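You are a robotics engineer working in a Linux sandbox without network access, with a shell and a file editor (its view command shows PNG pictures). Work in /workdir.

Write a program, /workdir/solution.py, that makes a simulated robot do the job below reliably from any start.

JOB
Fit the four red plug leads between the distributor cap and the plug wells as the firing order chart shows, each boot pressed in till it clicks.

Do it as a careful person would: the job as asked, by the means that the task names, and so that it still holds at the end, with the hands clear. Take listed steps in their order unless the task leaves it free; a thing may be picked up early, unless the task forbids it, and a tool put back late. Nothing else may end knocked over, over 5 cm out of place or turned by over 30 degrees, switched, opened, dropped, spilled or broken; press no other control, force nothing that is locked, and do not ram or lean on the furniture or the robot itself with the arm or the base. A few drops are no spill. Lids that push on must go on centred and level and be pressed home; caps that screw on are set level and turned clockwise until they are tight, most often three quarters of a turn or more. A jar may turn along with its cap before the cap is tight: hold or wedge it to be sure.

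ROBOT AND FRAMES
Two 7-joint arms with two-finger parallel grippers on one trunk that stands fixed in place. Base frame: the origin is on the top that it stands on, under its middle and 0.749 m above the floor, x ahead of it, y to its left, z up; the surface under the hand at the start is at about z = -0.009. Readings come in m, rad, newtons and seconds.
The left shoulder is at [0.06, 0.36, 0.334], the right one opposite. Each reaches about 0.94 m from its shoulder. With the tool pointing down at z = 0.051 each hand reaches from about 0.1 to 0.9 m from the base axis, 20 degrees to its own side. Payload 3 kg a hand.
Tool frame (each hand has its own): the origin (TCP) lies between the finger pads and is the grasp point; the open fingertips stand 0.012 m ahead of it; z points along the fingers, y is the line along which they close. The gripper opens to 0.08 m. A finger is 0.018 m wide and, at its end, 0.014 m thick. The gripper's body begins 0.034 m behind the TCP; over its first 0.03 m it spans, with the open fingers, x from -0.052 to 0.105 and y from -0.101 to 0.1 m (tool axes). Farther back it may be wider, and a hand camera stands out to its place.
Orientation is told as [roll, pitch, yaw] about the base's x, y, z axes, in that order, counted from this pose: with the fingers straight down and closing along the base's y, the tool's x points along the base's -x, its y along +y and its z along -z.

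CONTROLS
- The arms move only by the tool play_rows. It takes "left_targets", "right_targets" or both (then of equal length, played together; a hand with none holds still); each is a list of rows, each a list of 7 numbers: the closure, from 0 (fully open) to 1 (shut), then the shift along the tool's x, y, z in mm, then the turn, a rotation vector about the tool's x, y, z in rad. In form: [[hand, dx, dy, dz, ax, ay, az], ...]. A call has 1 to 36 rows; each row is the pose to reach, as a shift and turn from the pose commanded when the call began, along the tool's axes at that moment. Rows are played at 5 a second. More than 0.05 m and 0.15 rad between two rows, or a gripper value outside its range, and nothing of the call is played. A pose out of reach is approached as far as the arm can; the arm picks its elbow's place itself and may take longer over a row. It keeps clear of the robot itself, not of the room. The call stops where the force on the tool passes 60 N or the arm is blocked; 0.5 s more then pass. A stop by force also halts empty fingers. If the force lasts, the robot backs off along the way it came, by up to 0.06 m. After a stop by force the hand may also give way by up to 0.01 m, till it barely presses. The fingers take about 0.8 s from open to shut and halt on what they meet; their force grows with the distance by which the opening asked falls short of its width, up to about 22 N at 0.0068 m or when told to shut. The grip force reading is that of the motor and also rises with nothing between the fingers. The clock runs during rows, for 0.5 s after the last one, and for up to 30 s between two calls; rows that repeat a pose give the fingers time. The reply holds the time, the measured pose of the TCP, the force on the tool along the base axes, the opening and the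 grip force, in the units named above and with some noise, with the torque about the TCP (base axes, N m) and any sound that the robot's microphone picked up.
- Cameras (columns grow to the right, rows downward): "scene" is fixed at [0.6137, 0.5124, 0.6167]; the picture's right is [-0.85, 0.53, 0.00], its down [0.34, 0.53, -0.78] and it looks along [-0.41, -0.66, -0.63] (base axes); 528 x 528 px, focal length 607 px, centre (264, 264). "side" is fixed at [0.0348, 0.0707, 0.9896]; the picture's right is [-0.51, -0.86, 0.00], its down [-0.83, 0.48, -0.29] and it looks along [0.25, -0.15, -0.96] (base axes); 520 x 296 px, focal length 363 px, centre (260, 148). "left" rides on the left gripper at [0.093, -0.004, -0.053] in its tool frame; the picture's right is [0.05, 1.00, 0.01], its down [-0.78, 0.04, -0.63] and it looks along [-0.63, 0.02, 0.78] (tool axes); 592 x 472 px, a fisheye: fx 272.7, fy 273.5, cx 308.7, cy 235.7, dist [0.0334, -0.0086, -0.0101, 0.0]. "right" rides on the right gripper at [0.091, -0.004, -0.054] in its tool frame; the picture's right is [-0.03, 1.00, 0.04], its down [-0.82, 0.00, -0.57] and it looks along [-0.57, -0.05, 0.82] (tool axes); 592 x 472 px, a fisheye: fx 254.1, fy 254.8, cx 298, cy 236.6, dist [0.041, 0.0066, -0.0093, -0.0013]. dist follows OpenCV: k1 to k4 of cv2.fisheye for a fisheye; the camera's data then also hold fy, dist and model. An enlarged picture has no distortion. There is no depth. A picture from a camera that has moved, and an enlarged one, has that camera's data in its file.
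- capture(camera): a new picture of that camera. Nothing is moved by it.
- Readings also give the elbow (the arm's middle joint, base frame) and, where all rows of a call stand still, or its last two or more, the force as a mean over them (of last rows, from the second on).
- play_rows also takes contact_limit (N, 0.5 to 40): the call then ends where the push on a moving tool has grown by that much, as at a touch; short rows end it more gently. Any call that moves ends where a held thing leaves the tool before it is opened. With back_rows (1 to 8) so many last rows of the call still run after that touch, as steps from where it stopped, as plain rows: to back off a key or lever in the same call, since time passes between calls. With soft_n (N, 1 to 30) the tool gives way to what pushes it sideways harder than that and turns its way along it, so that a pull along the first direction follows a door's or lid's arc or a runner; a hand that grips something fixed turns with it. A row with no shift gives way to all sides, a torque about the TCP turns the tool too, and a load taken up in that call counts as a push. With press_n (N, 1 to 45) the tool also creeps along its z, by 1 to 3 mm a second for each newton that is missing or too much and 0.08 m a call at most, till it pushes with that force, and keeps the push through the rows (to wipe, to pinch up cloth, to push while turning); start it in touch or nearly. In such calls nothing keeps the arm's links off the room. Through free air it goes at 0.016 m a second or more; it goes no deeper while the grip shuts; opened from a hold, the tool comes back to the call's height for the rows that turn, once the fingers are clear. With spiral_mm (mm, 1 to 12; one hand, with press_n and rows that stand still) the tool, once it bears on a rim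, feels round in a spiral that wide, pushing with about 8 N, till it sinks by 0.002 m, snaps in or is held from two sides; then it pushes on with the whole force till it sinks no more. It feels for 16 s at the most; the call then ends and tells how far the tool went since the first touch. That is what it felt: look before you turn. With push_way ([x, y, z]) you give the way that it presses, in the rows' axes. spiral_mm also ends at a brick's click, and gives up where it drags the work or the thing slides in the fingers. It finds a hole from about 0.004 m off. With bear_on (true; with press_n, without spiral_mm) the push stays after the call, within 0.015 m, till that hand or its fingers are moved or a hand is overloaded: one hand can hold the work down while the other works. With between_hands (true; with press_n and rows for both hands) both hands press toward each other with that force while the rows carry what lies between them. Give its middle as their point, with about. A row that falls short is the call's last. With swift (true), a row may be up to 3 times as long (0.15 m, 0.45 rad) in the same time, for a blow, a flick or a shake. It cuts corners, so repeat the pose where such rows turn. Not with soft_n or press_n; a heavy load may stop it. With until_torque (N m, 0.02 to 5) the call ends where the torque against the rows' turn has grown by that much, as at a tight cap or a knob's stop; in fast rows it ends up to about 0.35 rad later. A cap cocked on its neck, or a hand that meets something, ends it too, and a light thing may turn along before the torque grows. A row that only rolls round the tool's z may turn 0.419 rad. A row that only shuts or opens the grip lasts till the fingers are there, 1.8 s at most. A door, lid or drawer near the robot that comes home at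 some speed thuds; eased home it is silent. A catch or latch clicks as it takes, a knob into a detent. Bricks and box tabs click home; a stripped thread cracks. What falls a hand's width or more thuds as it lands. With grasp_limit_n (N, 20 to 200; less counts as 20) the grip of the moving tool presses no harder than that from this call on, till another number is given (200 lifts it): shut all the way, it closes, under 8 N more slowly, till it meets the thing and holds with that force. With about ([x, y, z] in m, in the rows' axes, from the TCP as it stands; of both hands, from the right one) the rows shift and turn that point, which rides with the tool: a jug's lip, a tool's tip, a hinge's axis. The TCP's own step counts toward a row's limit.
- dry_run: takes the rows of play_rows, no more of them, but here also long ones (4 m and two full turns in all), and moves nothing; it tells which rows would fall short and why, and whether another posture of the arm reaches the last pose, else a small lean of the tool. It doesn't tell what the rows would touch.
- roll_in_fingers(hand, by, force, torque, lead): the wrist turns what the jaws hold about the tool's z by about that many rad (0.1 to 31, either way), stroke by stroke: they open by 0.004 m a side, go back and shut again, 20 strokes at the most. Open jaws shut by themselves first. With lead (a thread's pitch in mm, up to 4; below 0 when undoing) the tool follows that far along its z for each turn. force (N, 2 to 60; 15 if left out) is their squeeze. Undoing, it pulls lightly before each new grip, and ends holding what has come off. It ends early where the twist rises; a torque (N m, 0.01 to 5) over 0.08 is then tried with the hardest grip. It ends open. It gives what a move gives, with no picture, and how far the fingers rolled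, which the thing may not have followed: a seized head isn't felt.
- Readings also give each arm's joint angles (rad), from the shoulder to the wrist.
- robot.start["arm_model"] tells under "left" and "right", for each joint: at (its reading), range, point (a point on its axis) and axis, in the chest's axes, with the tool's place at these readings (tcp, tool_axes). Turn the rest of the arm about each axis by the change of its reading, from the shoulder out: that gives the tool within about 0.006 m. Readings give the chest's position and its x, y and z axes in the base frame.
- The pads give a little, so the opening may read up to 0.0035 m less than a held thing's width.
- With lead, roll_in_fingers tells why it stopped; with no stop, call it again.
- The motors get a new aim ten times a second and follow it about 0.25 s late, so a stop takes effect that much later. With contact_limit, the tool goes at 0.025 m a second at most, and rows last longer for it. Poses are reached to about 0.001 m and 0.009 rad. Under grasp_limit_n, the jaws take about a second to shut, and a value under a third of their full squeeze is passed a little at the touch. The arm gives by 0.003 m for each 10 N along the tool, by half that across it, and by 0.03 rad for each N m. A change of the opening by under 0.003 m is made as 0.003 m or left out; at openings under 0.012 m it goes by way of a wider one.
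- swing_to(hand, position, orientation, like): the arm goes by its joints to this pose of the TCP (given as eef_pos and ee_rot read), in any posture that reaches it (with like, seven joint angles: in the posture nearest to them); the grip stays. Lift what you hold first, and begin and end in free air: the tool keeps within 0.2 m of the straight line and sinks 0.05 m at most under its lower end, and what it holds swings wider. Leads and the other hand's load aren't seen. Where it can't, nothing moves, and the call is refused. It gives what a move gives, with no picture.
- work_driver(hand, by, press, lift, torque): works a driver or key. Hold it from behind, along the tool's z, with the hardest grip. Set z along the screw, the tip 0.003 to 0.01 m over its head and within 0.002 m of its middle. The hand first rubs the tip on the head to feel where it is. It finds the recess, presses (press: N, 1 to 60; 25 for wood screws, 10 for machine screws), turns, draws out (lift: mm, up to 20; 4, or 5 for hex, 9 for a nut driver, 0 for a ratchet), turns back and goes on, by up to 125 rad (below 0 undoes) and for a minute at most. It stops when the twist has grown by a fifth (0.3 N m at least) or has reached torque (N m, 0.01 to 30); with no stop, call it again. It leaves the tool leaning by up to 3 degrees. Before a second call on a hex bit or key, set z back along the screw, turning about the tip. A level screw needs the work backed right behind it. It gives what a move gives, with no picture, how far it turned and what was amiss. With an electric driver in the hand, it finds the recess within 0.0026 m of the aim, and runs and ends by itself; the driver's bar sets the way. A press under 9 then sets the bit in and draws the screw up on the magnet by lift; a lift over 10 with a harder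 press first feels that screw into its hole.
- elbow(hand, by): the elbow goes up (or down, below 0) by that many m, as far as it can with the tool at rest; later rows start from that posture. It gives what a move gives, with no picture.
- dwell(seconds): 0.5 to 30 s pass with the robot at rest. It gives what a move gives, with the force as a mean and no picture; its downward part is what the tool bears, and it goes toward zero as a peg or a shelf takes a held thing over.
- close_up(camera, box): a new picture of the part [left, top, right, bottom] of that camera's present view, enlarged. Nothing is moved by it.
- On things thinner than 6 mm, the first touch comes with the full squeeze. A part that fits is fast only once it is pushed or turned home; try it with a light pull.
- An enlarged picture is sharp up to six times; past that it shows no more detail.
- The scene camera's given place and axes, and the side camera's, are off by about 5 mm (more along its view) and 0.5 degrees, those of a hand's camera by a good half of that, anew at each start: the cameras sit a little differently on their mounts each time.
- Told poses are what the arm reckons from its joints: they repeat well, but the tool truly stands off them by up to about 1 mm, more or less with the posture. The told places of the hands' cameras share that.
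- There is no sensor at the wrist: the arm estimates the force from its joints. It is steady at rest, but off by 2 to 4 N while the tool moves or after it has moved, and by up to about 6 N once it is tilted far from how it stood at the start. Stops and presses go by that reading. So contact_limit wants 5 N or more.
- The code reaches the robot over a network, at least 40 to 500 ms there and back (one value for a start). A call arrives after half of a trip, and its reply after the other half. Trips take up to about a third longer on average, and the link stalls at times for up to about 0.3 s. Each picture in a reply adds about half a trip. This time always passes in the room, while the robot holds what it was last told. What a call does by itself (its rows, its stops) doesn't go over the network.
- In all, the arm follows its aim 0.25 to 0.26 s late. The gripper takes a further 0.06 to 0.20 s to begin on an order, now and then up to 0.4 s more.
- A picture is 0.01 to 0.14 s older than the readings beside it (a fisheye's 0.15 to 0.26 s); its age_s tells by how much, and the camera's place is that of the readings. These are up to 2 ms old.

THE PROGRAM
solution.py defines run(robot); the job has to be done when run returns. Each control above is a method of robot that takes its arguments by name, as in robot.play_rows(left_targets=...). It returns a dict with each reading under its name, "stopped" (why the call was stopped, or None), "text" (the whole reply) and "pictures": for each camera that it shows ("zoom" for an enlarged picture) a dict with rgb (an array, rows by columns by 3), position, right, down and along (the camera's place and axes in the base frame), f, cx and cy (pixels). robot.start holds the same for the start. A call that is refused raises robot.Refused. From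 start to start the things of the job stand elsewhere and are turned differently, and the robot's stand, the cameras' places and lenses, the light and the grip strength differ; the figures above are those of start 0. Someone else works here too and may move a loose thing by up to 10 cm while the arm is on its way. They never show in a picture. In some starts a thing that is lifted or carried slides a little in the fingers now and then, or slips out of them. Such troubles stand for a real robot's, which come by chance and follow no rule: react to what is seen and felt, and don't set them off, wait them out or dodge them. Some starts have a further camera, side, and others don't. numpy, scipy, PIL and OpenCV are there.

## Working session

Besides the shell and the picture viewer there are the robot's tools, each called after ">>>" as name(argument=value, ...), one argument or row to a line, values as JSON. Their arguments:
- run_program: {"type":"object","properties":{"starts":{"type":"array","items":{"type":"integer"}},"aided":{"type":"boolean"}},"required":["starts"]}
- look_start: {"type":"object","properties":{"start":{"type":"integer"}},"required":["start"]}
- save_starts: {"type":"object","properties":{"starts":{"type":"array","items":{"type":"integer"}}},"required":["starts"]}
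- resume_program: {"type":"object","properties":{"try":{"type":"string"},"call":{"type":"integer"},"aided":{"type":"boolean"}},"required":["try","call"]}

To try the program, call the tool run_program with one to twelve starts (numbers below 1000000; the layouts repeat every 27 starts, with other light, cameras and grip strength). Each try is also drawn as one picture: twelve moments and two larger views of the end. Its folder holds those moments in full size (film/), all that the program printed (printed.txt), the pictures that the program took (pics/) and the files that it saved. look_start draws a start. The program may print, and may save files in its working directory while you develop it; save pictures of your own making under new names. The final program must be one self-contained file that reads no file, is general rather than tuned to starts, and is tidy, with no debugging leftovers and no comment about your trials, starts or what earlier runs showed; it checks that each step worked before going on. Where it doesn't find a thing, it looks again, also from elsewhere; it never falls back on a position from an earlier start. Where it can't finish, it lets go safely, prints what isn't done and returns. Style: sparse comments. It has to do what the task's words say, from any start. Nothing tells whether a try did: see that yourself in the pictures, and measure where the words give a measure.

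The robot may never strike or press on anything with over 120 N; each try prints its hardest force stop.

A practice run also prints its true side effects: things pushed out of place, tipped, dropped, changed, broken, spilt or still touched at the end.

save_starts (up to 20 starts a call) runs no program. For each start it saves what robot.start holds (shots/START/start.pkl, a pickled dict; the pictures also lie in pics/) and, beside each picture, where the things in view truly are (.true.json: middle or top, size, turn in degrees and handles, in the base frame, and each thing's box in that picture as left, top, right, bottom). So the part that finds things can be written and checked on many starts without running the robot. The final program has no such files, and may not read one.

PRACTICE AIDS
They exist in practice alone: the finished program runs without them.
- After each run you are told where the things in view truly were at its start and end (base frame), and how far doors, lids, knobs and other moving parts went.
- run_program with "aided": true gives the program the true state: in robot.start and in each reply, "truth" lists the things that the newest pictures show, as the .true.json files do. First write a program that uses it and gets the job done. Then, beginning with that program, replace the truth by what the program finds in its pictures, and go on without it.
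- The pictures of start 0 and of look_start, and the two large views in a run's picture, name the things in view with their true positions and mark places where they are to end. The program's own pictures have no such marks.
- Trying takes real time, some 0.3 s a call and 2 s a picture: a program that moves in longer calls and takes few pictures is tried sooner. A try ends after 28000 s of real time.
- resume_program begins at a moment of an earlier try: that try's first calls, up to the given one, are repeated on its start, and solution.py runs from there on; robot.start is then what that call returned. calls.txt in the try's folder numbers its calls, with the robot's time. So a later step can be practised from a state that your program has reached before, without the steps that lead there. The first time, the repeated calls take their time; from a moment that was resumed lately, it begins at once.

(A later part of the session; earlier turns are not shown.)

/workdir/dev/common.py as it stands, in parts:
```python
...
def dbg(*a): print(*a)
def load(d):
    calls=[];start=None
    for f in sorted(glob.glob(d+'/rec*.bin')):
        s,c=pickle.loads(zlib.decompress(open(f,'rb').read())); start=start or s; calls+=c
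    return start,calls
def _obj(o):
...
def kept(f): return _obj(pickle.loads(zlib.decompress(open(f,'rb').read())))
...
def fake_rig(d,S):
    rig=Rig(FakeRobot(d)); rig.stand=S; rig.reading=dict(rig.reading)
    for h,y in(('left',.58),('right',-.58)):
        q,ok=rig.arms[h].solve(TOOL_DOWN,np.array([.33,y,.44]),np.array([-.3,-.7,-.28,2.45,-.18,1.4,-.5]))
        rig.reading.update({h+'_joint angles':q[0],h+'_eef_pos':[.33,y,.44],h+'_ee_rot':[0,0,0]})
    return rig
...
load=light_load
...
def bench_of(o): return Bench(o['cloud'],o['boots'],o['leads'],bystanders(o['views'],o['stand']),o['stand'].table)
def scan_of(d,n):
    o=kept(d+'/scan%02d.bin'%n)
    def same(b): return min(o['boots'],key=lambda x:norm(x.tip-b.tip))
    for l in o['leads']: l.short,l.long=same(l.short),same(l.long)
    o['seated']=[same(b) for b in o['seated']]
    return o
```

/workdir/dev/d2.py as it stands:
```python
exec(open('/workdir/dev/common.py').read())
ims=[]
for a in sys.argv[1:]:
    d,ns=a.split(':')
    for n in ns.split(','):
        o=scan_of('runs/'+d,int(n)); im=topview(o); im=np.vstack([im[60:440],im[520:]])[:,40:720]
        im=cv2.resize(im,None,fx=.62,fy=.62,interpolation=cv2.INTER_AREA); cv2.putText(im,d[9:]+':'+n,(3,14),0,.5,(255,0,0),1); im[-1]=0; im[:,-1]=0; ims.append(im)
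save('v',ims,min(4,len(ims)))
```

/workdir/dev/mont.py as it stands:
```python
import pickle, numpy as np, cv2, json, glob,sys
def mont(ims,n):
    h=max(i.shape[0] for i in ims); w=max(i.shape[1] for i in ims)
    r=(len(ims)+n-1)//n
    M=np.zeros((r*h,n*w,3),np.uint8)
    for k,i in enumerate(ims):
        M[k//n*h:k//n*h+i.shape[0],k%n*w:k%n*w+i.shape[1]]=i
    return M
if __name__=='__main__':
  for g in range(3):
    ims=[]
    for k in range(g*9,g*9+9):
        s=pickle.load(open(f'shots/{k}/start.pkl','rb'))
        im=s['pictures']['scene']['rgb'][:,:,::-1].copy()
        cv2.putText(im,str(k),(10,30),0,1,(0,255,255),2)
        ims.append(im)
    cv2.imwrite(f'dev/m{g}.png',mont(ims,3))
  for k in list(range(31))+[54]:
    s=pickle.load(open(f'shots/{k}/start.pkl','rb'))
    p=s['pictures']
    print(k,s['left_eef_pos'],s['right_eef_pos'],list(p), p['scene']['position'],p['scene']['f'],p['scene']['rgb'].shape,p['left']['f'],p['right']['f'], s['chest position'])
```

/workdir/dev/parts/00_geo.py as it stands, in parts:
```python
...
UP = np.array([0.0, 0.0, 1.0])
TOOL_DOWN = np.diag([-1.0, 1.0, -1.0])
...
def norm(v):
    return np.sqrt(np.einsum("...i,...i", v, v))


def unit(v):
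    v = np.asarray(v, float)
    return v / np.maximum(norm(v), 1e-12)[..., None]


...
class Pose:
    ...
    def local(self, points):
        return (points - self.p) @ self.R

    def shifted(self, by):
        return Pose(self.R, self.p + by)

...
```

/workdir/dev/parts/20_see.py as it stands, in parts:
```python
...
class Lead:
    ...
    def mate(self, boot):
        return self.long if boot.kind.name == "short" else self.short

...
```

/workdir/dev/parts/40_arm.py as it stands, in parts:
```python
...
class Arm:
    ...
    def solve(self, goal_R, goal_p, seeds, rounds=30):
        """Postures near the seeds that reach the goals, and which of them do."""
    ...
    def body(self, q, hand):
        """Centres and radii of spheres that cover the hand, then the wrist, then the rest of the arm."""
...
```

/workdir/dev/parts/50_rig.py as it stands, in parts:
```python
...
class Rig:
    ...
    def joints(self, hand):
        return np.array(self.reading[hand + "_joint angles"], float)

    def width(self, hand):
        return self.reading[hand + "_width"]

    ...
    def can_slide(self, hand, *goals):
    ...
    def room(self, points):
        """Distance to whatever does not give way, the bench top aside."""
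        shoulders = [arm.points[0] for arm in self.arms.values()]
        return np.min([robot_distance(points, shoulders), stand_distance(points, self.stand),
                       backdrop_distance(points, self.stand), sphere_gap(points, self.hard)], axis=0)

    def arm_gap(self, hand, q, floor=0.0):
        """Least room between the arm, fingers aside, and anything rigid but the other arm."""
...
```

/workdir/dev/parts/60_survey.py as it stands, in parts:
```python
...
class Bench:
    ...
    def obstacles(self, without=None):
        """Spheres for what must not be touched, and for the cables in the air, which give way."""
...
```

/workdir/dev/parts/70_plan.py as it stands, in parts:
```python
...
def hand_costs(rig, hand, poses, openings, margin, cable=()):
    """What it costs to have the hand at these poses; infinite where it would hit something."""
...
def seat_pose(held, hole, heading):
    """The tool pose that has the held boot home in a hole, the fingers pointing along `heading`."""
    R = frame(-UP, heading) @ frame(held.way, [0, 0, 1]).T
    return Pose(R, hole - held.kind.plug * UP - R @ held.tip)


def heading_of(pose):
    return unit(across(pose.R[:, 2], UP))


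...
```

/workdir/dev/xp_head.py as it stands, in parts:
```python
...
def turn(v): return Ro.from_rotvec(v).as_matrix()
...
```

```bash
cd /workdir; cat dev/parts/40_arm.py; cat > dev/e1.py <<'E'
exec(open('/workdir/dev/common.py').read())
d='runs/020_start26'
for n,k in((16,823),(18,929)):
    o=scan_of(d,n); rig=fake_rig(d,o['stand']); B=bench_of(o)
    lead=[l for l in B.leads if not l.long.seated][0]
    rig.hard,rig.soft=B.obstacles(lead)
    rig.reading=rig.robot.calls[k-3][2]
    views,held,seen,pose=kept(d+'/held%d.bin'%k)
    hand='right'; mouth=rig.stand.holes[1]; arm=rig.arms[hand]
    print(arm.low,arm.high)
    for sw in (0,.1,-.1,.2,-.2,.35):
        seat=seat_pose(seen,mouth,turn(sw*UP)@heading_of(pose))
        stages=[seat.shifted((seen.kind.plug+h)*UP) for h in (.04,.003)]
        q,ok=arm.solve(seat.R,seat.p,rig.joints(hand))
        print(sw,hand_costs(rig,hand,[seat.shifted(.003*UP)],[rig.width(hand)],-.003),rig.can_slide(hand,*stages,seat),ok,q,rig.arm_gap(hand,q),rig.arm_gap(hand,rig.joints(hand)))
        c,r=arm.body(q,rig.shell[hand]); g=rig.room(c)[0]-r; print('   ',g.argmin(),g.min(),len(r),r[g.argmin()], (c[0,:,2]-r-rig.stand.table)[r>.03].min())
E
python3 dev/e1.py
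```

```text
# ---------------------------------------------------------------- arm model

def finger_spheres(opening):
    pad = spheres(grid([-0.005, 0.005], [0.004, 0.0105], [-0.003, 0.008]), 0.0045)
    shank = spheres([[0, 0.014, -0.014], [0, 0.017, -0.027]], 0.01)
    one = np.vstack([pad, shank]) + [0, opening / 2, 0, 0]
    return np.vstack([one, one * [1, -1, 1, 1]])


def hand_spheres(lens):
    """The gripper's body, its camera and the flange, in tool axes."""
    camera = lens + [-0.003, 0, -0.017]
    return np.vstack([
        spheres(grid([-0.009, 0.009], np.linspace(-0.091, 0.091, 13), [-0.046]), 0.012),
        spheres(grid([0], np.linspace(-0.082, 0.082, 7), [-0.068, -0.092]), 0.024),
        spheres(grid([-0.043], [-0.008, 0.008], [-0.054, -0.073]), 0.011),
        spheres(camera, 0.022),
        spheres(np.linspace(camera, [0.028, 0, -0.093], 4)[1:], 0.012),
        spheres([[0, 0.068, -0.13], [0, -0.068, -0.13]], 0.028),
        spheres(grid([0], [0], [-0.135, -0.175, -0.215, -0.255]), 0.05)])


class Arm:
    """Kinematics of one arm, for many postures at once."""

    def __init__(self, model, chest):
        self.at = np.array(model["at"])
        self.low, self.high = np.array(model["range"]).T
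        self.points = chest.world(np.array(model["point"]))
        self.axes = unit(np.array(model["axis"]) @ chest.R.T)
        self.tool = chest.then(Pose(turn(turn_of(np.array(model["tool_axes"]).T)), np.array(model["tcp"])))
        self.skews = [np.cross(np.eye(3), axis) for axis in self.axes]
        self.inward = -np.sign(self.points[0, 1])

    def forward(self, q):
        """Tool rotations, tool places, joint places and joint axes."""
        change = np.atleast_2d(q) - self.at
        R, t = np.tile(np.eye(3), (len(change), 1, 1)), np.zeros((len(change), 3))
        points, axes = [], []
        for point, axis, K, a in zip(self.points, self.axes, self.skews, change.T[:, :, None, None]):
            points.append(R @ point + t)
            axes.append(R @ axis)
            R = R @ (np.eye(3) + np.sin(a) * K + (1 - np.cos(a)) * (K @ K))
            t = points[-1] - R @ point
        return R @ self.tool.R, R @ self.tool.p + t, np.stack(points, 1), np.stack(axes, 1)

    def pose(self, q):
        R, p, _, _ = self.forward(q)
        return Pose(R[0], p[0])

    def solve(self, goal_R, goal_p, seeds, rounds=30):
        """Postures near the seeds that reach the goals, and which of them do."""
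        q = np.clip(np.atleast_2d(seeds), self.low + 0.06, self.high - 0.06)
        goal_R, goal_p = np.broadcast_to(goal_R, (len(q), 3, 3)), np.broadcast_to(goal_p, (len(q), 3))
        done = np.zeros(len(q), bool)
        for _ in range(rounds):
            todo = np.flatnonzero(~done)
            if not len(todo):
                break
            R, p, points, axes = self.forward(q[todo])
            twist = turn_of(goal_R[todo] @ R.transpose(0, 2, 1))
            error = np.hstack([goal_p[todo] - p, 0.3 * twist])
            done[todo] = norm(error) < 3e-4
            Jt = np.concatenate([np.cross(axes, p[:, None] - points), 0.3 * axes], axis=2)
            step = (Jt @ np.linalg.solve(Jt.transpose(0, 2, 1) @ Jt + 2e-4 * np.eye(6), error[..., None]))[..., 0]
            step /= np.maximum(1, np.abs(step).max(axis=1) / 0.4)[:, None]
            q[todo] = np.clip(q[todo] + step, self.low + 0.06, self.high - 0.06)
        return q, done

    def strain(self, q):
        """How awkward postures are: near the joints' ends, or twisted."""
        room = np.minimum(q - self.low, self.high - q)
        twist = 0.15 * q[..., 2] ** 2 + 0.04 * q[..., 4] ** 2 + 0.05 * q[..., 0] ** 2
        return twist + np.sum(np.maximum(0, 1 - room / 0.3) ** 2, axis=-1) * 2 + 2 * ramp(q[..., 5], 0.55, 0.15)

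    def body(self, q, hand):
        """Centres and radii of spheres that cover the hand, then the wrist, then the rest of the arm."""
        R, p, points, axes = self.forward(q)
        upper, elbow, wrist = (points[:, j] for j in (2, 3, 5))
        forearm = axes[:, 4] * np.sign(np.sum(axes[:, 4] * (wrist - elbow), axis=1))[:, None]
        side = self.inward * axes[:, 5]
        links = [(wrist, 0.058), (wrist + 0.075 * side, 0.056), ((wrist + p - 0.21 * R[:, :, 2]) / 2, 0.055),
                 (wrist + 0.085 * side - 0.07 * forearm, 0.045), (wrist + 0.07 * side - 0.13 * forearm, 0.045),
                 (wrist + 0.03 * side - 0.2 * forearm, 0.06), (wrist - 0.27 * forearm, 0.062),
                 (wrist - 0.33 * forearm, 0.062), (elbow + 0.05 * axes[:, 3], 0.068),
                 (elbow - 0.05 * axes[:, 3], 0.068), (upper, 0.065)]
        centres = np.concatenate([p[:, None] + hand[:, :3] @ R.transpose(0, 2, 1),
                                  np.stack([c for c, _ in links], axis=1)], axis=1)
        return centres, np.concatenate([hand[:, 3], [r for _, r in links]])
[-2.8623 -1.7279 -2.8623  0.1047 -2.8623 -0.576  -3.6477] [2.8623 1.7279 2.8623 3.0369 2.8623 3.1241 2.0769]
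0 [0.324] False [False] [[ 1.8973  0.5949 -1.1105  2.7908  2.8023  0.9331 -2.472 ]] [0.0037] [0.0159]
    0 0.003670521798794537 65 0.012 0.10978271810368687
0.1 [2.6898] False [ True] [[ 1.8997  0.6461 -1.1389  2.8029  2.7457  1.0325 -2.4421]] [-0.0019] [0.0159]
    13 -0.0018545052858481084 65 0.012 0.10987063427458701
-0.1 [0.] False [False] [[ 1.971   0.6394 -1.1162  2.7812  2.8023  0.862  -2.4093]] [-0.0016] [0.0159]
    62 0.0034306885552396887 65 0.068 0.11040929553134674
0.2 [inf] False [ True] [[ 1.8498  0.647  -1.1486  2.8029  2.6271  1.1104 -2.4748]] [-0.0099] [0.0159]
    13 -0.009865211535695978 65 0.012 0.10987155395498974
-0.2 [0.] False [False] [[ 2.17    0.8851 -1.1356  2.7675  2.8023  0.7952 -2.1006]] [-0.0469] [0.0159]
    61 -0.041949806382551975 65 0.062 0.11257751112199246
0.35 [inf] False [ True] [[ 1.763   0.6478 -1.1558  2.7864  2.4467  1.2116 -2.534 ]] [-0.0126] [0.0159]
    14 -0.012551874476902928 65 0.012 0.10987038321993167
[-2.8623 -1.7279 -2.8623  0.1047 -2.8623 -0.576  -3.6477] [2.8623 1.7279 2.8623 3.0369 2.8623 3.1241 2.0769]
0 [0.6565] False [ True] [[ 1.9682  0.6216 -1.1636  2.7602  2.7594  0.8262 -2.3538]] [0.0029] [0.0155]
    13 0.00698128085562659 65 0.012 0.12249974039350711
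0.1 [3.3549] False [ True] [[ 1.9364  0.6208 -1.1776  2.7711  2.6522  0.9065 -2.3797]] [-0.001] [0.0155]
    13 -0.0010031186695974997 65 0.012 0.12249986956448031
-0.1 [0.] False [False] [[ 2.0478  0.6977 -1.1667  2.7488  2.8023  0.7655 -2.2465]] [-0.007] [0.0155]
    62 -0.0019747352908884436 65 0.068 0.12298095259535455
0.2 [inf] False [ True] [[ 1.8978  0.6222 -1.1892  2.7744  2.5442  0.9829 -2.4112]] [-0.0066] [0.0155]
    13 -0.006584461335403066 65 0.012 0.12250028094513302
-0.2 [0.] False [False] [[ 2.1894  0.8975 -1.1669  2.7372  2.8023  0.7187 -1.9745]] [-0.0513] [0.0155]
    61 -0.0462603593688826 65 0.062 0.12406352827863898
0.35 [inf] False [ True] [[ 1.8271  0.6247 -1.1988  2.7645  2.3808  1.0856 -2.468 ]] [-0.0059] [0.0155]
    14 -0.00586832440883607 65 0.012 0.12249988234102252
```

```bash
cd /workdir; ls shots | head -50 | tr '\n' ' '; ls shots/10 shots/10/pics; python3 - <<'E'
import json,glob
t=json.load(open(glob.glob('/workdir/shots/10/pics/*scene*.true.json')[0]))
print(json.dumps(t)[:2500])
E
```

```text
0 1 10 11 12 13 14 15 16 17 18 19 2 20 21 22 23 24 25 26 27 28 29 3 30 4 5 54 6 7 8 9 shots/10:
pics
start.pkl

shots/10/pics:
000_left.json
000_left.png
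000_left.true.json
000_right.json
000_right.png
000_right.true.json
000_scene.json
000_scene.png
000_scene.true.json
000_side.json
000_side.png
000_side.true.json
{"time_s": 0.0, "things": [{"name": "plug lead", "centre": [0.178, 0.276, -0.001], "corners": [[0.176, 0.081, 0.004], [0.18, 0.471, 0.002], [0.18, 0.471, 0.002], [0.176, 0.081, 0.004]], "top_z": 0.005, "box": [267, 261, 341, 425]}, {"name": "short lead boot", "centre": [0.18, 0.493, 0.002], "size": [0.016, 0.016, 0.045], "yaw": -1.0, "tilt": 90, "foot_top_z": [-0.008, 0.012], "box": [254, 423, 271, 453]}, {"name": "long lead boot", "centre": [0.175, 0.045, 0.004], "size": [0.021, 0.021, 0.071], "yaw": -1.0, "tilt": 90, "foot_top_z": [-0.009, 0.018], "box": [336, 238, 351, 264]}, {"name": "plug lead", "centre": [0.247, 0.254, -0.001], "corners": [[0.225, 0.06, 0.004], [0.268, 0.448, 0.002], [0.268, 0.448, 0.002], [0.225, 0.06, 0.004]], "top_z": 0.005, "box": [221, 248, 320, 395]}, {"name": "short lead boot", "centre": [0.27, 0.47, 0.002], "size": [0.016, 0.016, 0.045], "yaw": -6.0, "tilt": 90, "foot_top_z": [-0.008, 0.012], "box": [205, 393, 225, 419]}, {"name": "long lead boot", "centre": [0.221, 0.025, 0.004], "size": [0.021, 0.021, 0.071], "yaw": -6.0, "tilt": 90, "foot_top_z": [-0.009, 0.018], "box": [316, 227, 335, 251]}, {"name": "plug lead", "centre": [0.286, 0.083, 0.002], "corners": [[0.339, -0.099, 0.005], [0.284, 0.276, 0.002], [0.284, 0.276, 0.002], [0.339, -0.099, 0.005]], "top_z": 0.01, "box": [253, 194, 302, 315]}, {"name": "short lead boot", "centre": [0.286, 0.298, 0.003], "size": [0.016, 0.016, 0.045], "yaw": 173.0, "tilt": 93, "foot_top_z": [-0.009, 0.014], "box": [240, 314, 256, 334]}, {"name": "long lead boot", "centre": [0.356, -0.13, 0.004], "size": [0.021, 0.021, 0.071], "yaw": 30.0, "tilt":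 89, "foot_top_z": [-0.01, 0.019], "box": [285, 176, 297, 196]}, {"name": "plug lead", "centre": [0.338, 0.265, -0.001], "corners": [[0.366, 0.458, 0.002], [0.366, 0.458, 0.002], [0.307, 0.073, 0.004], [0.307, 0.073, 0.004]], "top_z": 0.005, "box": [164, 243, 281, 381]}, {"name": "short lead boot", "centre": [0.369, 0.481, 0.002], "size": [0.016, 0.016, 0.045], "yaw": -6.0, "tilt": 90, "foot_top_z": [-0.008, 0.012], "box": [147, 379, 168, 404]}, {"name": "long lead boot", "centre": [0.303, 0.038, 0.004], "size": [0.021, 0.021, 0.071], "yaw": -7.0, "tilt": 90, "foot_top_z": [-0.009, 0.018], "box": [278, 222, 298, 246]}, {"name": "firing order chart", "centre": [0.626, 0.11, 0.137], "size": [0.45, 0.207, 0.285], "yaw": -96.0, "tilt": 0, "foot_top_z": [-0.005, 0.279], "box": [34, 59, 232, 305]}, {"name": "shimmed tappet", "centre": [0.433, -0.124, 0.
```

```bash
cd /workdir; python3 - <<'E'
import json,glob,numpy as np
names=set()
for s in range(27):
    T={}
    for f in glob.glob('/workdir/shots/%d/pics/*.true.json'%s):
        for t in json.load(open(f))['things']:
            T[(t['name'],tuple(t.get('centre',t.get('top',[0]))))]=t
    T=list(T.values()); names|={t['name'] for t in T}
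    if s==0: print([(t['name'],t.get('size'),t.get('yaw')) for t in T if 'lead' not in t['name']])
    st=[t for t in T if 'engine' in t['name'] or 'stand' in t['name'] or 'head' in t['name']]
    if not st: continue
    st=st[0]; c=np.array(st['centre']); a=np.radians((st['yaw']+45)%90-45)
    R=np.array([[np.cos(a),-np.sin(a)],[np.sin(a),np.cos(a)]])
    out=[]
    for t in T:
        if 'lead' in t['name'] or t is st or 'centre' not in t or 'chart' in t['name']: continue
        l=(np.array(t['centre'])-c)[:2]@R
        if abs(l[1])<.62 and l[0]<.06 and t['centre'][2]>-.05 and not(abs(l[0])<.05 and abs(l[1])<.2): out.append('%s(%d,%d,r%d)'%(t['name'][:8],l[0]*100,l[1]*100,max(t['size'][:2])*50))
    print(s,np.round(c[:2],2),round(np.degrees(a)),' '.join(out))
print(names)
E
```

```text
[('firing order chart', [0.411, 0.188, 0.26], -103.0), ('shimmed tappet', [0.034, 0.034, 0.026], -53.0), ('shimmed tappet', [0.034, 0.034, 0.026], -110.0), ('shimmed tappet', [0.034, 0.034, 0.026], -127.0)]
{'short lead boot', 'long lead boot', 'shimmed tappet', 'camshaft', 'firing order chart', 'plug lead'}
```

```bash
cd /workdir; python3 - <<'E'
import json,glob,numpy as np
for s in range(27):
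    T={}
    for f in glob.glob('/workdir/shots/%d/pics/*.true.json'%s):
        for t in json.load(open(f))['things']:
            T[(t['name'],tuple(t.get('centre',t.get('top',[0]))))]=t
    T=list(T.values())
    st=[t for t in T if 'chart' in t['name']][0]; c=np.array(st['centre']); a=np.radians(st['yaw']+90)
    out=[]
    for t in T:
        if 'lead' in t['name'] or t is st: continue
        out.append('%s(%d,%d%s)'%(t['name'][:3],t['centre'][0]*100,t['centre'][1]*100,',L%d,y%d'%(t['size'][0]*100,t['yaw']) if 'cam' in t['name'] else ''))
    print(s,np.round(c[:2],2),round(np.degrees(a)),' '.join(out))
E
ls runs | tr '\n' ' '
```

```text
0 [ 0.59 -0.14] -13 shi(42,-52) shi(30,-53) shi(24,-48)
1 [0.62 0.2 ] 15 shi(43,-28) shi(49,-34) shi(37,-31)
2 [0.59 0.05] 4 shi(54,-38) cam(47,-50,L27,y-167) shi(44,-41)
012_start0 012_start1 012_start10 012_start16 012_start21 012_start22 012_start3 012_start9 013_start108 013_start110 013_start112 013_start113 013_start114 013_start115 013_start116 013_start119 013_start120 013_start121 013_start122 013_start123 014_start1 014_start10 014_start21 014_start22 015_start1 016_start1 017_start17 017_start18 017_start19 017_start20 017_start23 017_start24 017_start25 017_start26 018_start17 019_start17 020_start0 020_start1 020_start10 020_start17 020_start20 020_start23 020_start26 020_start3 Traceback (most recent call last):
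  File "<stdin>", line 8, in <module>
IndexError: list index out of range
```

View /workdir/runs/020_start10/film.png

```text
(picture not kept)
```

```bash
cd /workdir; cat > dev/e2.py <<'E'
exec(open('/workdir/dev/common.py').read())
import re
for d in sorted(glob.glob('runs/0[12]*')):
    if len(sys.argv)>1 and not any(a in d for a in sys.argv[1:]): continue
    if not os.path.exists(d+'/rec00.bin'): continue
    L=open(d+'/dbg.txt').read().split('\n'); calls=None
    P=[(i,l) for i,l in enumerate(L) if re.match(r'PLAN \d+ h[4-7]',l)]
    for i,l in P:
        n=int(l.split()[1]); h=int(l.split()[2][1]); k0=int(l.split('#')[-1]); hand='left' if ' l c' in l else 'right'
        j=next((j for j in range(i+1,len(L)) if L[j].startswith('SCAN')),None)
        if j is None or not any('snap' in x for x in L[i:j]): continue
        try:
            o=pickle.loads(zlib.decompress(open(d+'/scan%02d.bin'%n,'rb').read())); o.pop('views'); o=_obj(o)
            o2=pickle.loads(zlib.decompress(open(d+'/scan%02d.bin'%(n+1),'rb').read())); o2.pop('views'); o2=_obj(o2)
        except Exception as e: continue
        S=o['stand']; calls=calls or load(d)[1]
        loc=np.array([float(x) for x in re.findall(r'\[(.*?)\]',l)[0].split()])
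        lead=min(o['leads'],key=lambda x:norm(S.pose.local(x.short.middle)-loc))
        l2=[x for x in o2['leads'] if x.short.hole==h]
        if not l2: continue
        R=[];p=[]
        for name,kw,out in calls[k0:]:
            if not isinstance(out,dict) or hand+'_width' not in out: continue
            if 'spiral_mm' in kw: break
            if out[hand+'_width']<.0175*S.scale:
                R.append(Rotation.from_euler('xyz',out[hand+'_ee_rot']).as_matrix()@TOOL_DOWN); p.append(out[hand+'_eef_pos'])
        R=np.array(R);p=np.array(p); way=R[-1].T@-UP; mate=lead.long
        x,y,z=unit(np.einsum("nij,ni->nj",R,mate.root+.06*UP-p)).T; s=-np.sign(way[0])
        b=np.unwrap(np.arctan2(z,s*x)); w=np.max((-b-np.pi/2)*np.hypot(x,z))
        roll=np.degrees(np.unwrap(np.arctan2(s*y,s*x)))
        def az(v): v=S.pose.R.T@v; return np.degrees(np.arctan2(-v[0],-v[1]))
        hd=heading_of(Pose(R[-1],p[-1]))
        print(d[5:],n,'h%d'%h,hand[0],'handdir %4d'%az(-hd),'mate %4d'%az(mate.root-S.holes[h]),'-> %4d'%az(l2[0].long.middle-S.holes[h]),'wrap %.2f'%w,'bear %4d'%np.degrees(b[-1]),'roll %4d'%roll[-1],'s',s)
E
python3 dev/e2.py
```

```text
012_start0 0 h5 l handdir  101 mate   32 ->   25 wrap -0.41 bear  211 roll  107 s -1.0
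012_start0 16 h4 r handdir  147 mate   20 ->    7 wrap -0.90 bear   77 roll   80 s -1.0
012_start1 6 h5 r handdir   72 mate   19 ->   16 wrap -0.53 bear  215 roll  121 s -1.0
012_start10 0 h5 l handdir  147 mate   22 ->   16 wrap -0.80 bear   71 roll   77 s -1.0
012_start16 0 h5 l handdir   95 mate   62 ->   52 wrap 0.83 bear -140 roll  140 s -1.0
012_start16 2 h6 l handdir   95 mate   33 ->   32 wrap -0.45 bear  210 roll  115 s -1.0
012_start16 4 h4 r handdir  159 mate   41 ->   37 wrap -0.87 bear   75 roll   82 s -1.0
012_start16 8 h7 l handdir   96 mate   28 ->   25 wrap -0.64 bear  197 roll  114 s -1.0
012_start21 0 h5 l handdir  146 mate   22 ->   15 wrap -0.76 bear   74 roll   78 s -1.0
012_start21 2 h6 r handdir   45 mate   14 ->   76 wrap 1.21 bear -138 roll -222 s -1.0
012_start21 6 h4 l handdir  160 mate   29 ->   24 wrap -0.83 bear   72 roll   74 s -1.0
012_start3 0 h5 l handdir   45 mate   48 ->   81 wrap 1.06 bear -142 roll -177 s -1.0
014_start1 0 h5 r handdir   53 mate   45 ->   34 wrap 0.72 bear -122 roll  163 s -1.0
014_start1 3 h6 r handdir   61 mate   30 ->   26 wrap 0.64 bear -123 roll  130 s -1.0
014_start1 6 h4 r handdir   67 mate   49 ->  160 wrap 1.12 bear -140 roll -204 s -1.0
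014_start10 0 h5 l handdir  147 mate   22 ->   16 wrap -0.77 bear   68 roll   74 s -1.0
014_start10 3 h6 r handdir   44 mate    9 ->   75 wrap 1.11 bear -136 roll -225 s -1.0
014_start10 6 h4 l handdir  160 mate   33 ->   25 wrap -0.38 bear   65 roll   73 s -1.0
014_start21 0 h5 l handdir  147 mate   22 ->   15 wrap -0.71 bear   68 roll   74 s -1.0
014_start21 2 h6 r handdir   68 mate   14 ->   90 wrap 1.25 bear -144 roll -239 s -1.0
014_start21 4 h4 r handdir   45 mate   30 ->   17 wrap 0.72 bear -120 roll  152 s -1.0
014_start21 6 h7 r handdir   73 mate   32 ->   20 wrap 0.75 bear -133 roll  130 s -1.0
014_start22 0 h5 r handdir   72 mate   45 ->   37 wrap 0.78 bear -134 roll  144 s -1.0
014_start22 4 h6 l handdir   44 mate   22 ->   79 wrap 0.83 bear -134 roll -211 s -1.0
014_start22 7 h4 r handdir   68 mate   13 ->    8 wrap 0.67 bear -136 roll  116 s -1.0
014_start22 10 h7 r handdir   72 mate   19 ->    9 wrap -0.34 bear  228 roll  116 s -1.0
017_start17 0 h5 r handdir   62 mate   31 ->   26 wrap 0.63 bear -126 roll  135 s -1.0
017_start17 3 h6 r handdir   78 mate   23 ->  117 wrap 1.24 bear -142 roll -242 s -1.0
017_start17 6 h4 r handdir   61 mate   66 ->   12 wrap 0.74 bear -126 roll  188 s -1.0
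017_start17 13 h7 r handdir   62 mate   32 ->   26 wrap 0.67 bear -129 roll  137 s -1.0
017_start18 0 h5 r handdir   68 mate   39 ->   31 wrap 0.71 bear -130 roll  140 s -1.0
017_start18 2 h6 l handdir  102 mate   51 ->   38 wrap -0.53 bear  216 roll  122 s -1.0
017_start18 4 h4 l handdir   44 mate   12 ->  101 wrap 0.97 bear -128 roll -226 s -1.0
017_start18 8 h7 r handdir   68 mate   22 ->   18 wrap 0.67 bear -135 roll  125 s -1.0
017_start19 0 h5 l handdir  147 mate   30 ->   30 wrap -0.73 bear   63 roll   77 s -1.0
017_start19 2 h6 r handdir   61 mate   29 ->   24 wrap 0.65 bear -123 roll  129 s -1.0
017_start19 4 h4 r handdir   61 mate   37 ->   27 wrap 0.87 bear -138 roll  149 s -1.0
017_start20 0 h5 r handdir   53 mate   38 ->   89 wrap 0.98 bear -140 roll -201 s -1.0
017_start20 5 h4 l handdir  159 mate   17 ->   14 wrap -0.68 bear   58 roll   54 s -1.0
017_start24 0 h5 r handdir   62 mate   32 ->   29 wrap 0.60 bear -124 roll  134 s -1.0
017_start24 2 h6 r handdir   62 mate   25 ->   19 wrap 0.73 bear -129 roll  130 s -1.0
017_start24 4 h4 r handdir   62 mate   24 ->   98 wrap 1.27 bear -143 roll -227 s -1.0
017_start24 13 h7 r handdir   62 mate   21 ->   18 wrap 0.64 bear -131 roll  127 s -1.0
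017_start25 0 h5 l handdir  159 mate   29 ->   22 wrap -0.75 bear   68 roll   71 s -1.0
017_start25 2 h6 l handdir   95 mate   29 ->   26 wrap 0.58 bear -151 roll  112 s -1.0
017_start25 4 h4 r handdir  159 mate   46 ->   41 wrap -0.74 bear   69 roll   80 s -1.0
017_start25 6 h7 r handdir   61 mate   33 ->   25 wrap 0.70 bear -124 roll  137 s -1.0
017_start26 4 h5 l handdir   45 mate   27 ->   80 wrap 0.88 bear -130 roll -206 s -1.0
017_start26 7 h6 r handdir   90 mate   46 ->   36 wrap -0.82 bear  208 roll  134 s -1.0
017_start26 16 h4 r handdir   83 mate   59 ->   43 wrap -0.64 bear  230 roll  144 s -1.0
020_start0 0 h5 l handdir  107 mate   35 ->   34 wrap -0.52 bear  199 roll  108 s -1.0
020_start0 6 h6 l handdir   89 mate   54 ->  106 wrap -0.14 bear  233 roll -230 s -1.0
020_start1 0 h5 r handdir   68 mate   45 ->   96 wrap 1.13 bear -136 roll -212 s -1.0
020_start1 7 h6 r handdir   61 mate   30 ->   27 wrap 0.63 bear -123 roll  131 s -1.0
020_start1 9 h4 r handdir   67 mate   17 ->   94 wrap 1.32 bear -143 roll -237 s -1.0
020_start1 12 h7 r handdir   61 mate   60 ->   36 wrap 0.81 bear -125 roll  178 s -1.0
020_start10 0 h5 l handdir  147 mate   21 ->   18 wrap -0.84 bear   70 roll   75 s -1.0
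020_start10 2 h6 r handdir   67 mate    9 ->   89 wrap 1.27 bear -140 roll -247 s -1.0
020_start10 6 h4 l handdir  160 mate   30 ->   23 wrap -0.75 bear   63 roll   68 s -1.0
020_start20 0 h5 l handdir  146 mate   38 ->   40 wrap -0.66 bear   68 roll   82 s -1.0
020_start20 4 h6 r handdir   62 mate   47 ->   39 wrap 0.81 bear -128 roll  157 s -1.0
020_start20 9 h4 r handdir   68 mate   30 ->   93 wrap 1.20 bear -140 roll -224 s -1.0
020_start20 11 h7 l handdir   84 mate   19 ->   14 wrap -0.43 bear  209 roll  112 s -1.0
020_start23 0 h5 l handdir  159 mate   25 ->   17 wrap -0.67 bear   60 roll   62 s -1.0
020_start23 3 h6 r handdir   62 mate   58 ->   41 wrap 0.78 bear -126 roll  173 s -1.0
020_start23 5 h4 r handdir   54 mate   25 ->   16 wrap 0.64 bear -118 roll  130 s -1.0
020_start23 7 h7 r handdir   61 mate   31 ->   25 wrap 0.61 bear -124 roll  133 s -1.0
020_start26 3 h5 r handdir   45 mate   26 ->   19 wrap 0.86 bear -134 roll  154 s -1.0
020_start26 5 h6 r handdir   54 mate   30 ->   25 wrap 0.84 bear -138 roll  149 s -1.0
020_start26 7 h4 l handdir   32 mate   14 ->   96 wrap 0.94 bear -129 roll -207 s -1.0
020_start26 15 h7 r handdir   95 mate   42 ->   20 wrap -0.56 bear  219 roll  118 s -1.0
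```

```bash
cd /workdir; grep -v "^ *plan\|^ *place\|^ *shift" runs/020_start26/dbg.txt | awk '/^PLAN 16/,/^SCAN 18/' | grep -v "close_up\|capture" | sed 's/ q \[[^]]*\]//' | sed -n '5,13p;46,100p'| cut -c1-150; python3 dev/d2.py 020_start26:17,18,19,20
```

```text
#794 swing_to right 1638.9 [0.4503, -0.2942, 0.1225] F [1.8, -1.9, -0.9] w 0.0331 dq 0.01
#795 swing_to right 1640.1 [0.4358, -0.2998, 0.1093] F [2.0, -0.6, 0.1] w 0.0331 dq 0.04
#796 swing_to right 1641.4 [0.4048, -0.3109, 0.0868] F [1.0, -0.2, 2.2] w 0.0331 dq 0.08
#797 swing_to right 1642.4 [0.4011, -0.3113, 0.0839] F [1.3, -0.1, 2.9] w 0.0331 dq 0.09
PRE 0.88 [-2.2  0.7  2.4] [ 0.062  -0.0175  0.031 ]
#799 play_rows right 1644.6 [0.3868, -0.318, 0.0513] F [2.6, -1.2, 1.2] w 0.0331 
#800 play_rows right 1646.8 [0.3799, -0.3215, 0.0308] F [1.3, -0.9, 0.6] w 0.0331 
#801 play_rows right 1648.5 [0.3798, -0.3215, 0.0307] F [1.2, -1.0, 0.7] w 0.0191 
WIDTH -0.001374828088737609 0.020474828088737608
#834 swing_to right 1696.0 [0.36, -0.2273, 0.1148] F [1.1, -0.5, -0.2] w 0.0191 dq 0.06
#835 swing_to right 1697.1 [0.3745, -0.2258, 0.1339] F [1.1, -1.4, -1.6] w 0.0191 dq 0.00
#836 swing_to right 1698.2 [0.3898, -0.227, 0.1535] F [1.3, -1.2, -0.7] w 0.0191 dq 0.01
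#837 swing_to right 1699.3 [0.3974, -0.2282, 0.1628] F [2.3, -1.3, -1.1] w 0.0191 dq 0.01
#838 swing_to right 1700.5 [0.3983, -0.2463, 0.1525] F [1.4, -1.0, 0.5] w 0.0191 dq 0.04
#839 swing_to right 1701.6 [0.3981, -0.2557, 0.147] F [1.1, -1.5, -1.0] w 0.0191 dq 0.01
#840 swing_to right 1703.3 [0.3993, -0.2844, 0.1201] F [0.3, -0.8, 0.0] w 0.0191 dq 0.02
#841 swing_to right 1704.8 [0.4011, -0.3111, 0.0846] F [1.0, -0.7, 1.2] w 0.0191 dq 0.02
#842 play_rows right 1708.5 [0.3826, -0.322, 0.0304] F [2.0, 0.7, 1.0] w 0.0191  stopped in row 14 (right hand): the force on the tool changed by as m
#843 play_rows right 1710.0 [0.3826, -0.322, 0.0303] F [1.9, -0.2, 0.7] w 0.0371 
#844 play_rows right 1712.5 [0.3949, -0.3214, 0.0634] F [0.8, -2.3, 1.0] w 0.0371 
#845 play_rows right 1714.0 [0.3949, -0.3215, 0.0633] F [0.6, -2.4, 0.9] w 0.0601 
#846 play_rows right 1717.5 [0.4019, -0.325, 0.1224] F [0.6, -1.4, -1.0] w 0.0601 
#847 swing_to right 1719.6 [0.4088, -0.2788, 0.3175] F [1.0, -3.2, -1.7] w 0.0601 dq 0.01
TROUBLE the boot cannot be brought upright over its hole
#848 swing_to right 1723.0 [0.3104, -0.2431, 0.3937] F [-0.1, -2.0, 0.5] w 0.0601 dq 0.01
#851 swing_to right 1726.1 [0.4395, -0.2038, 0.3739] F [0.3, -0.2, 0.8] w 0.0601 dq 0.02
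#854 swing_to right 1728.9 [0.5249, -0.2248, 0.3676] F [1.8, -1.2, 1.3] w 0.0601 dq 0.01
#857 swing_to left 1732.0 [0.2652, 0.1589, 0.405] F [0.3, 0.7, 1.4] w 0.0242 dq 0.01
#860 swing_to left 1735.7 [0.3771, 0.1233, 0.3936] F [0.1, -0.3, -0.4] w 0.0242 dq 0.01
#863 swing_to left 1738.4 [0.4772, 0.1379, 0.3669] F [-1.0, 1.7, 0.8] w 0.0242 dq 0.01
CHECK [0.71, 0.64, 0.71, 0.77, 0.82, 0.7, 0.83]
links [[0.08, 0.55, 0.55, 0.55], [0.55, 0.08, 0.55, 0.55], [0.55, 0.55, 0.11, 0.55], [0.55, 0.55, 0.55, 0.55]] 0.39213975765351805
guessed long 0.09738039741178248 0.40672868
SCAN 17 6 l0.41 [(5, 2, 0.39, 1), (6, 3, 0.392, 0), (4, 0, 0.391, 2), (7, None, 0.39, 0)]
PLAN 17 hNone long [ 0.001 -0.148  0.076] [-0.03  0.03 -1.  ] r c11.4 g2.5 sl57 ro0 sk0 az-130 #865
#866 swing_to left 1765.8 [0.329, 0.5805, 0.4402] F [-0.1, 1.1, 1.4] w 0.0242 dq 0.01
#867 play_rows right 1767.4 [0.5246, -0.2246, 0.3673] F [2.0, -1.2, 1.2] w 0.0199 
#868 swing_to right 1771.8 [0.4657, -0.2008, 0.2346] F [-0.8, -0.7, 0.8] w 0.0199 dq 0.03
#869 swing_to right 1773.1 [0.4596, -0.2014, 0.2236] F [-0.8, -1.1, 0.3] w 0.0199 dq 0.04
#870 play_rows right 1774.9 [0.4599, -0.2017, 0.1841] F [-0.2, -0.4, 0.7] w 0.0199 
#871 play_rows right 1777.1 [0.4598, -0.2022, 0.1637] F [1.2, -1.2, 2.1] w 0.0199 
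#872 play_rows right 1778.6 [0.4598, -0.2023, 0.1638] F [0.9, -1.4, 2.5] w 0.0062 
WIDTH -0.0008000000000000004 0.007
#873 play_rows right 1780.1 [0.4592, -0.2018, 0.1673] F [0.1, -0.6, -0.5] w 0.0062  stopped in row 3 (right hand): the force on the tool changed by as
#874 play_rows right 1781.5 [0.4592, -0.2017, 0.1675] F [0.2, -0.2, 3.0] w 0.0242 
#875 play_rows right 1783.9 [0.478, -0.2273, 0.1821] F [-1.7, -0.4, 1.6] w 0.0242 
#876 play_rows right 1785.5 [0.4784, -0.2274, 0.1821] F [-1.3, -0.7, 1.7] w 0.0605 
#877 play_rows right 1788.9 [0.5062, -0.2582, 0.2259] F [-0.5, 1.1, 1.1] w 0.0605 
#878 swing_to right 1790.4 [0.4837, -0.305, 0.3402] F [-1.9, 0.1, 1.7] w 0.0605 dq 0.02
TROUBLE the lead was lost while lifting it
#879 swing_to right 1795.6 [0.3006, -0.198, 0.393] F [1.4, -0.1, -0.9] w 0.0605 dq 0.01
#882 swing_to right 1798.7 [0.4466, -0.24, 0.3753] F [1.2, -1.5, 0.1] w 0.0605 dq 0.04
#885 swing_to right 1801.1 [0.5134, -0.2365, 0.3719] F [0.1, -1.3, 1.0] w 0.0605 dq 0.04
#888 swing_to left 1805.2 [0.4935, 0.1968, 0.44] F [0.6, 0.8, 0.3] w 0.0242 dq 0.02
#889 swing_to left 1807.1 [0.4173, 0.124, 0.2939] F [0.5, 0.7, -0.1] w 0.0242 dq 0.05
#890 swing_to left 1808.2 [0.3964, 0.1107, 0.2822] F [0.2, -0.3, 0.8] w 0.0242 dq 0.04
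#891 swing_to left 1809.4 [0.3717, 0.0977, 0.2743] F [0.9, 0.6, 0.1] w 0.0242 dq 0.02
#892 swing_to left 1810.6 [0.3426, 0.0828, 0.2733] F [1.1, 0.3, -0.4] w 0.0242 dq 0.00
#893 swing_to left 1812.9 [0.1859, 0.078, 0.4087] F [1.0, 0.1, -0.3] w 0.0242 dq 0.02
#896 swing_to left 1816.6 [0.3029, 0.0586, 0.267] F [-0.8, 1.0, -0.5] w 0.0242 dq 0.04
#897 swing_to left 1817.7 [0.3266, 0.0632, 0.2692] F [-1.7, 1.1, -0.4] w 0.0242 dq 0.02
#898 swing_to left 1818.9 [0.3487, 0.0681, 0.2761] F [-1.3, 1.6, 0.4] w 0.0242 dq 0.04
#899 swing_to left 1820.8 [0.4454, 0.0961, 0.3692] F [-1.1, 0.7, 0.4] w 0.0242 dq 0.06
#902 swing_to left 1823.4 [0.5189, 0.0932, 0.3546] F [-0.6, 1.9, -0.5] w 0.0242 dq 0.00
```

View /workdir/dev/v.png

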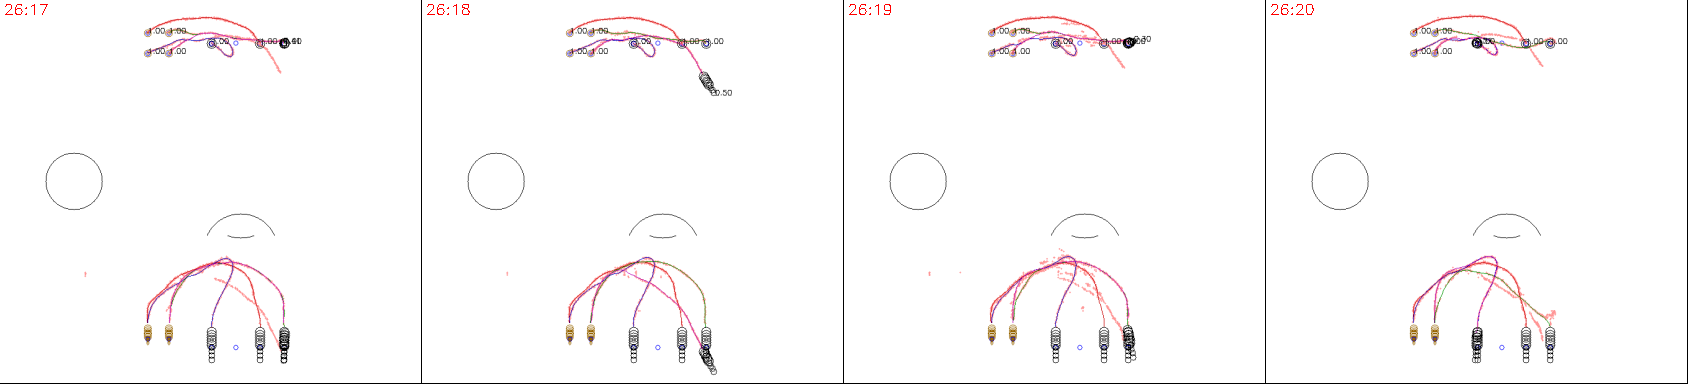

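```bash
cd /workdir; sed -n 290,425p dev/parts/20_see.py; cat dev/d6.py
```

```text
    roots = roots + ways * random.uniform(0, 0.007, (len(ways), 1))
    ways = unit(ways + random.normal(0, 0.2, ways.shape))
    cores = roots[:, None] + ways[:, None] * np.array([[0.006], [0.016], [0.028]])
    values = np.array([sample(features(view), view.project(cores)) for view in views])
    light = np.sum(np.minimum(-values[..., 0], 110) * values[..., 3], axis=(0, 2)) + 110
    keep = np.argsort(light / (values[..., 3].sum(axis=(0, 2)) + 1))[:2500]
    roots, ways = roots[keep], ways[keep]
    candidates = []
    for kind in kinds:
        tips = roots + kind.length * ways
        scores = boot_scores(views, kind, tips, ways, 0.003)
        for boot in known:
            scores[norm(roots - boot.root) < 0.012] = -1
        for _ in range(10):
            k = scores.argmax()
            if scores[k] < 0.15:
                break
            near = best_views(views, tips[k], 5)
            fan = unit(ways[k] + random.normal(0, 0.15, (500, 3)))
            ends = roots[k] + random.normal(0, 0.0015, fan.shape) + kind.length * fan
            best = boot_scores(near, kind, ends, fan, 0.003).argmax()
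            candidates.append(fit_boot(near, Boot(kind, ends[best], fan[best]), 0.002, 0.08))
            scores[norm(roots - roots[k]) + 0.02 * norm(ways - ways[k]) < 0.022] = -1
    boots = []
    for boot in sorted(candidates, key=lambda boot: -boot.score):
        others = known + boots
        apart = all(sphere_gap(boot.balls()[:, :3], other.balls()).min() > 0 for other in others)
        if boot.score > 0.3 and apart and sum(other.kind.name == boot.kind.name for other in others) < 4:
            boots.append(boot)
    return boots


# ---------------------------------------------------------------- whole leads

STEP = 0.008


@dataclass(eq=False)
class Lead:
    short: Boot
    long: Boot
    line: np.ndarray

    @property
    def length(self):
        return norm(np.diff(self.line, axis=0)).sum()

    @property
    def course(self):
        """The middle line from tip to tip."""
        return np.vstack([np.linspace(self.short.tip, self.short.root, 7), self.line[1:-1],
                          np.linspace(self.long.root, self.long.tip, 10)])

    def mate(self, boot):
        return self.long if boot.kind.name == "short" else self.short

    def has(self, boot):
        return any(norm(end.middle - boot.middle) < 0.013 for end in (self.short, self.long))


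def follow_cable(views, start, boots):
    """Smooth lines along red cable from a boot, one step longer each time, as (lines, costs), the best first."""
    random = np.random.default_rng(3)
    cover = np.vstack([boot.balls() for boot in boots])
    lines, ways, costs = start.root[None, None], -start.way[None], np.zeros(1)
    for _ in range(int(0.52 / STEP)):
        parent = random.integers(0, len(ways), 5000)
        new = unit(ways[parent] + random.normal(0, 0.2, (len(parent), 3)))
        points = lines[parent, -1] + STEP * new
        miss = 1 - ramp(cable_score(views, points), 0.15, 0.75)
        miss *= np.where(sphere_gap(points, cover) < 0.008, 0.5, 1)
        total = costs[parent] + miss + 1.5 * norm(new - ways[parent]) ** 2
        keep = np.argsort(total)
        keep = keep[thinned(points[keep] + 0.012 * new[keep], 0.004)[:250]]
        lines, ways, costs = np.hstack([lines[parent[keep]], points[keep, None]]), new[keep], total[keep]
        yield lines, costs


def arrivals(traces, end):
    """The (cost per step, line) of the traces that lead into a boot."""
    for lines, costs in traces:
        off, ways = lines[:, -1] - end.root, unit(lines[:, -1] - lines[:, -2])
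        final = costs + (norm(across(off, end.way)) / 0.004) ** 2 + 3 * norm(ways - end.way) ** 2
        final[norm(off) > STEP] = np.inf
        if final.min() < np.inf:
            yield final.min() / lines.shape[1], np.vstack([lines[final.argmin(), :-1], end.root])


def centred(views, line):
    """The line moved onto the cable's middle."""
    smooth = line.copy()
    smooth[2:-2] = ndimage.gaussian_filter1d(line, 1.2, axis=0)[2:-2]
    axes, around = frame(np.gradient(smooth, axis=0), [0.3, 0.1, 1]), np.linspace(-0.004, 0.004, 13)
    points = smooth[:, None] + grid(around, around, [0]).reshape(-1, 3) @ axes.transpose(0, 2, 1)
    scores = ndimage.gaussian_filter1d(cable_score(views, points), 1.2, axis=0)
    weights = np.maximum(scores - 0.9 * scores.max(axis=1)[:, None], 1e-9)[..., None]
    return np.sum(points * weights, axis=1) / weights.sum(axis=1)


def lead_of(start, end, line):
    return Lead(start, end, line) if start.kind.name == "short" else Lead(end, start, line[::-1])


def link_boots(views, boots, kinds, wells, lengths):
    """Pair the boots along their cables, which are all of one length; `lengths` gathers the measures of it."""
    shorts, longs = ([boot for boot in boots if boot.kind.name == kind.name] for kind in kinds)
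    traces = {boot: list(follow_cable(views, boot, boots)) for boot in boots}
    options = []
    for short in shorts:
        fitted = [long for long in longs if short.seated and long.hole == wells[short.hole]]
        taken = [wells[other.hole] for other in shorts if other.seated]
        found = [(cost, lead_of(start, end, line)) for long in fitted or longs if fitted or long.hole not in taken
                 for start, end in ((short, long), (long, short)) for cost, line in arrivals(traces[start], end)]
        lengths += [lead.length for cost, lead in sorted(found, key=lambda option: option[0])[:1] if cost < 0.4]
        options += found
    if not lengths:
        return []
    length, costs, best = np.median(lengths), np.full((len(shorts), len(longs)), 0.55), {}
    for cost, lead in options:
        cost, pair = cost + 0.1 * ((lead.length - length) / 0.025) ** 2, (shorts.index(lead.short), longs.index(lead.long))
        if cost < costs[pair]:
            costs[pair], best[pair] = cost, lead
    dbg('links', costs.round(2).tolist(), length)
    leads = [best[pair] for pair in zip(*linear_sum_assignment(costs)) if pair in best]
    # Where a boot's mate is hidden, it lies where the cable ends.
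    filled = [boot.hole for boot in boots if boot.seated]
    for boot in (boot for boot in boots if not boot.seated or wells.get(boot.hole, boot.hole) not in filled):
        lines, costs = traces[boot][:round(length / STEP)][-1]
        if len(leads) < 4 and costs[0] < 0.4 * len(lines[0]) and not any(lead.has(boot) for lead in leads):
            kind, way = kinds[boot in shorts], unit(lines[0, -1] - lines[0, -4])
            mate = Boot(kind, lines[0, -1] + kind.length * way, way)
            leads.append(lead_of(boot, fit_boot(best_views(views, mate.middle, 5), mate, 0.005, 0.15, tries=1500), lines[0]))
            dbg('guessed', kind.name, costs[0] / len(lines[0]), leads[-1].mate(boot).score)
    return [replace(lead, line=centred(views, lead.line)) for lead in leads]
exec(open('/workdir/dev/common.py').read())
d,n,*k=sys.argv[1].split(':'); o=scan_of('runs/'+d,int(n)); ims=[]
for j in k:
    v=o['views'][int(j)]; print(v.camera); ims+=[v.rgb[60:480,120:720],(ridges(v)[60:480,120:720,:3]+.3)*200]
save('v',ims,2)
```

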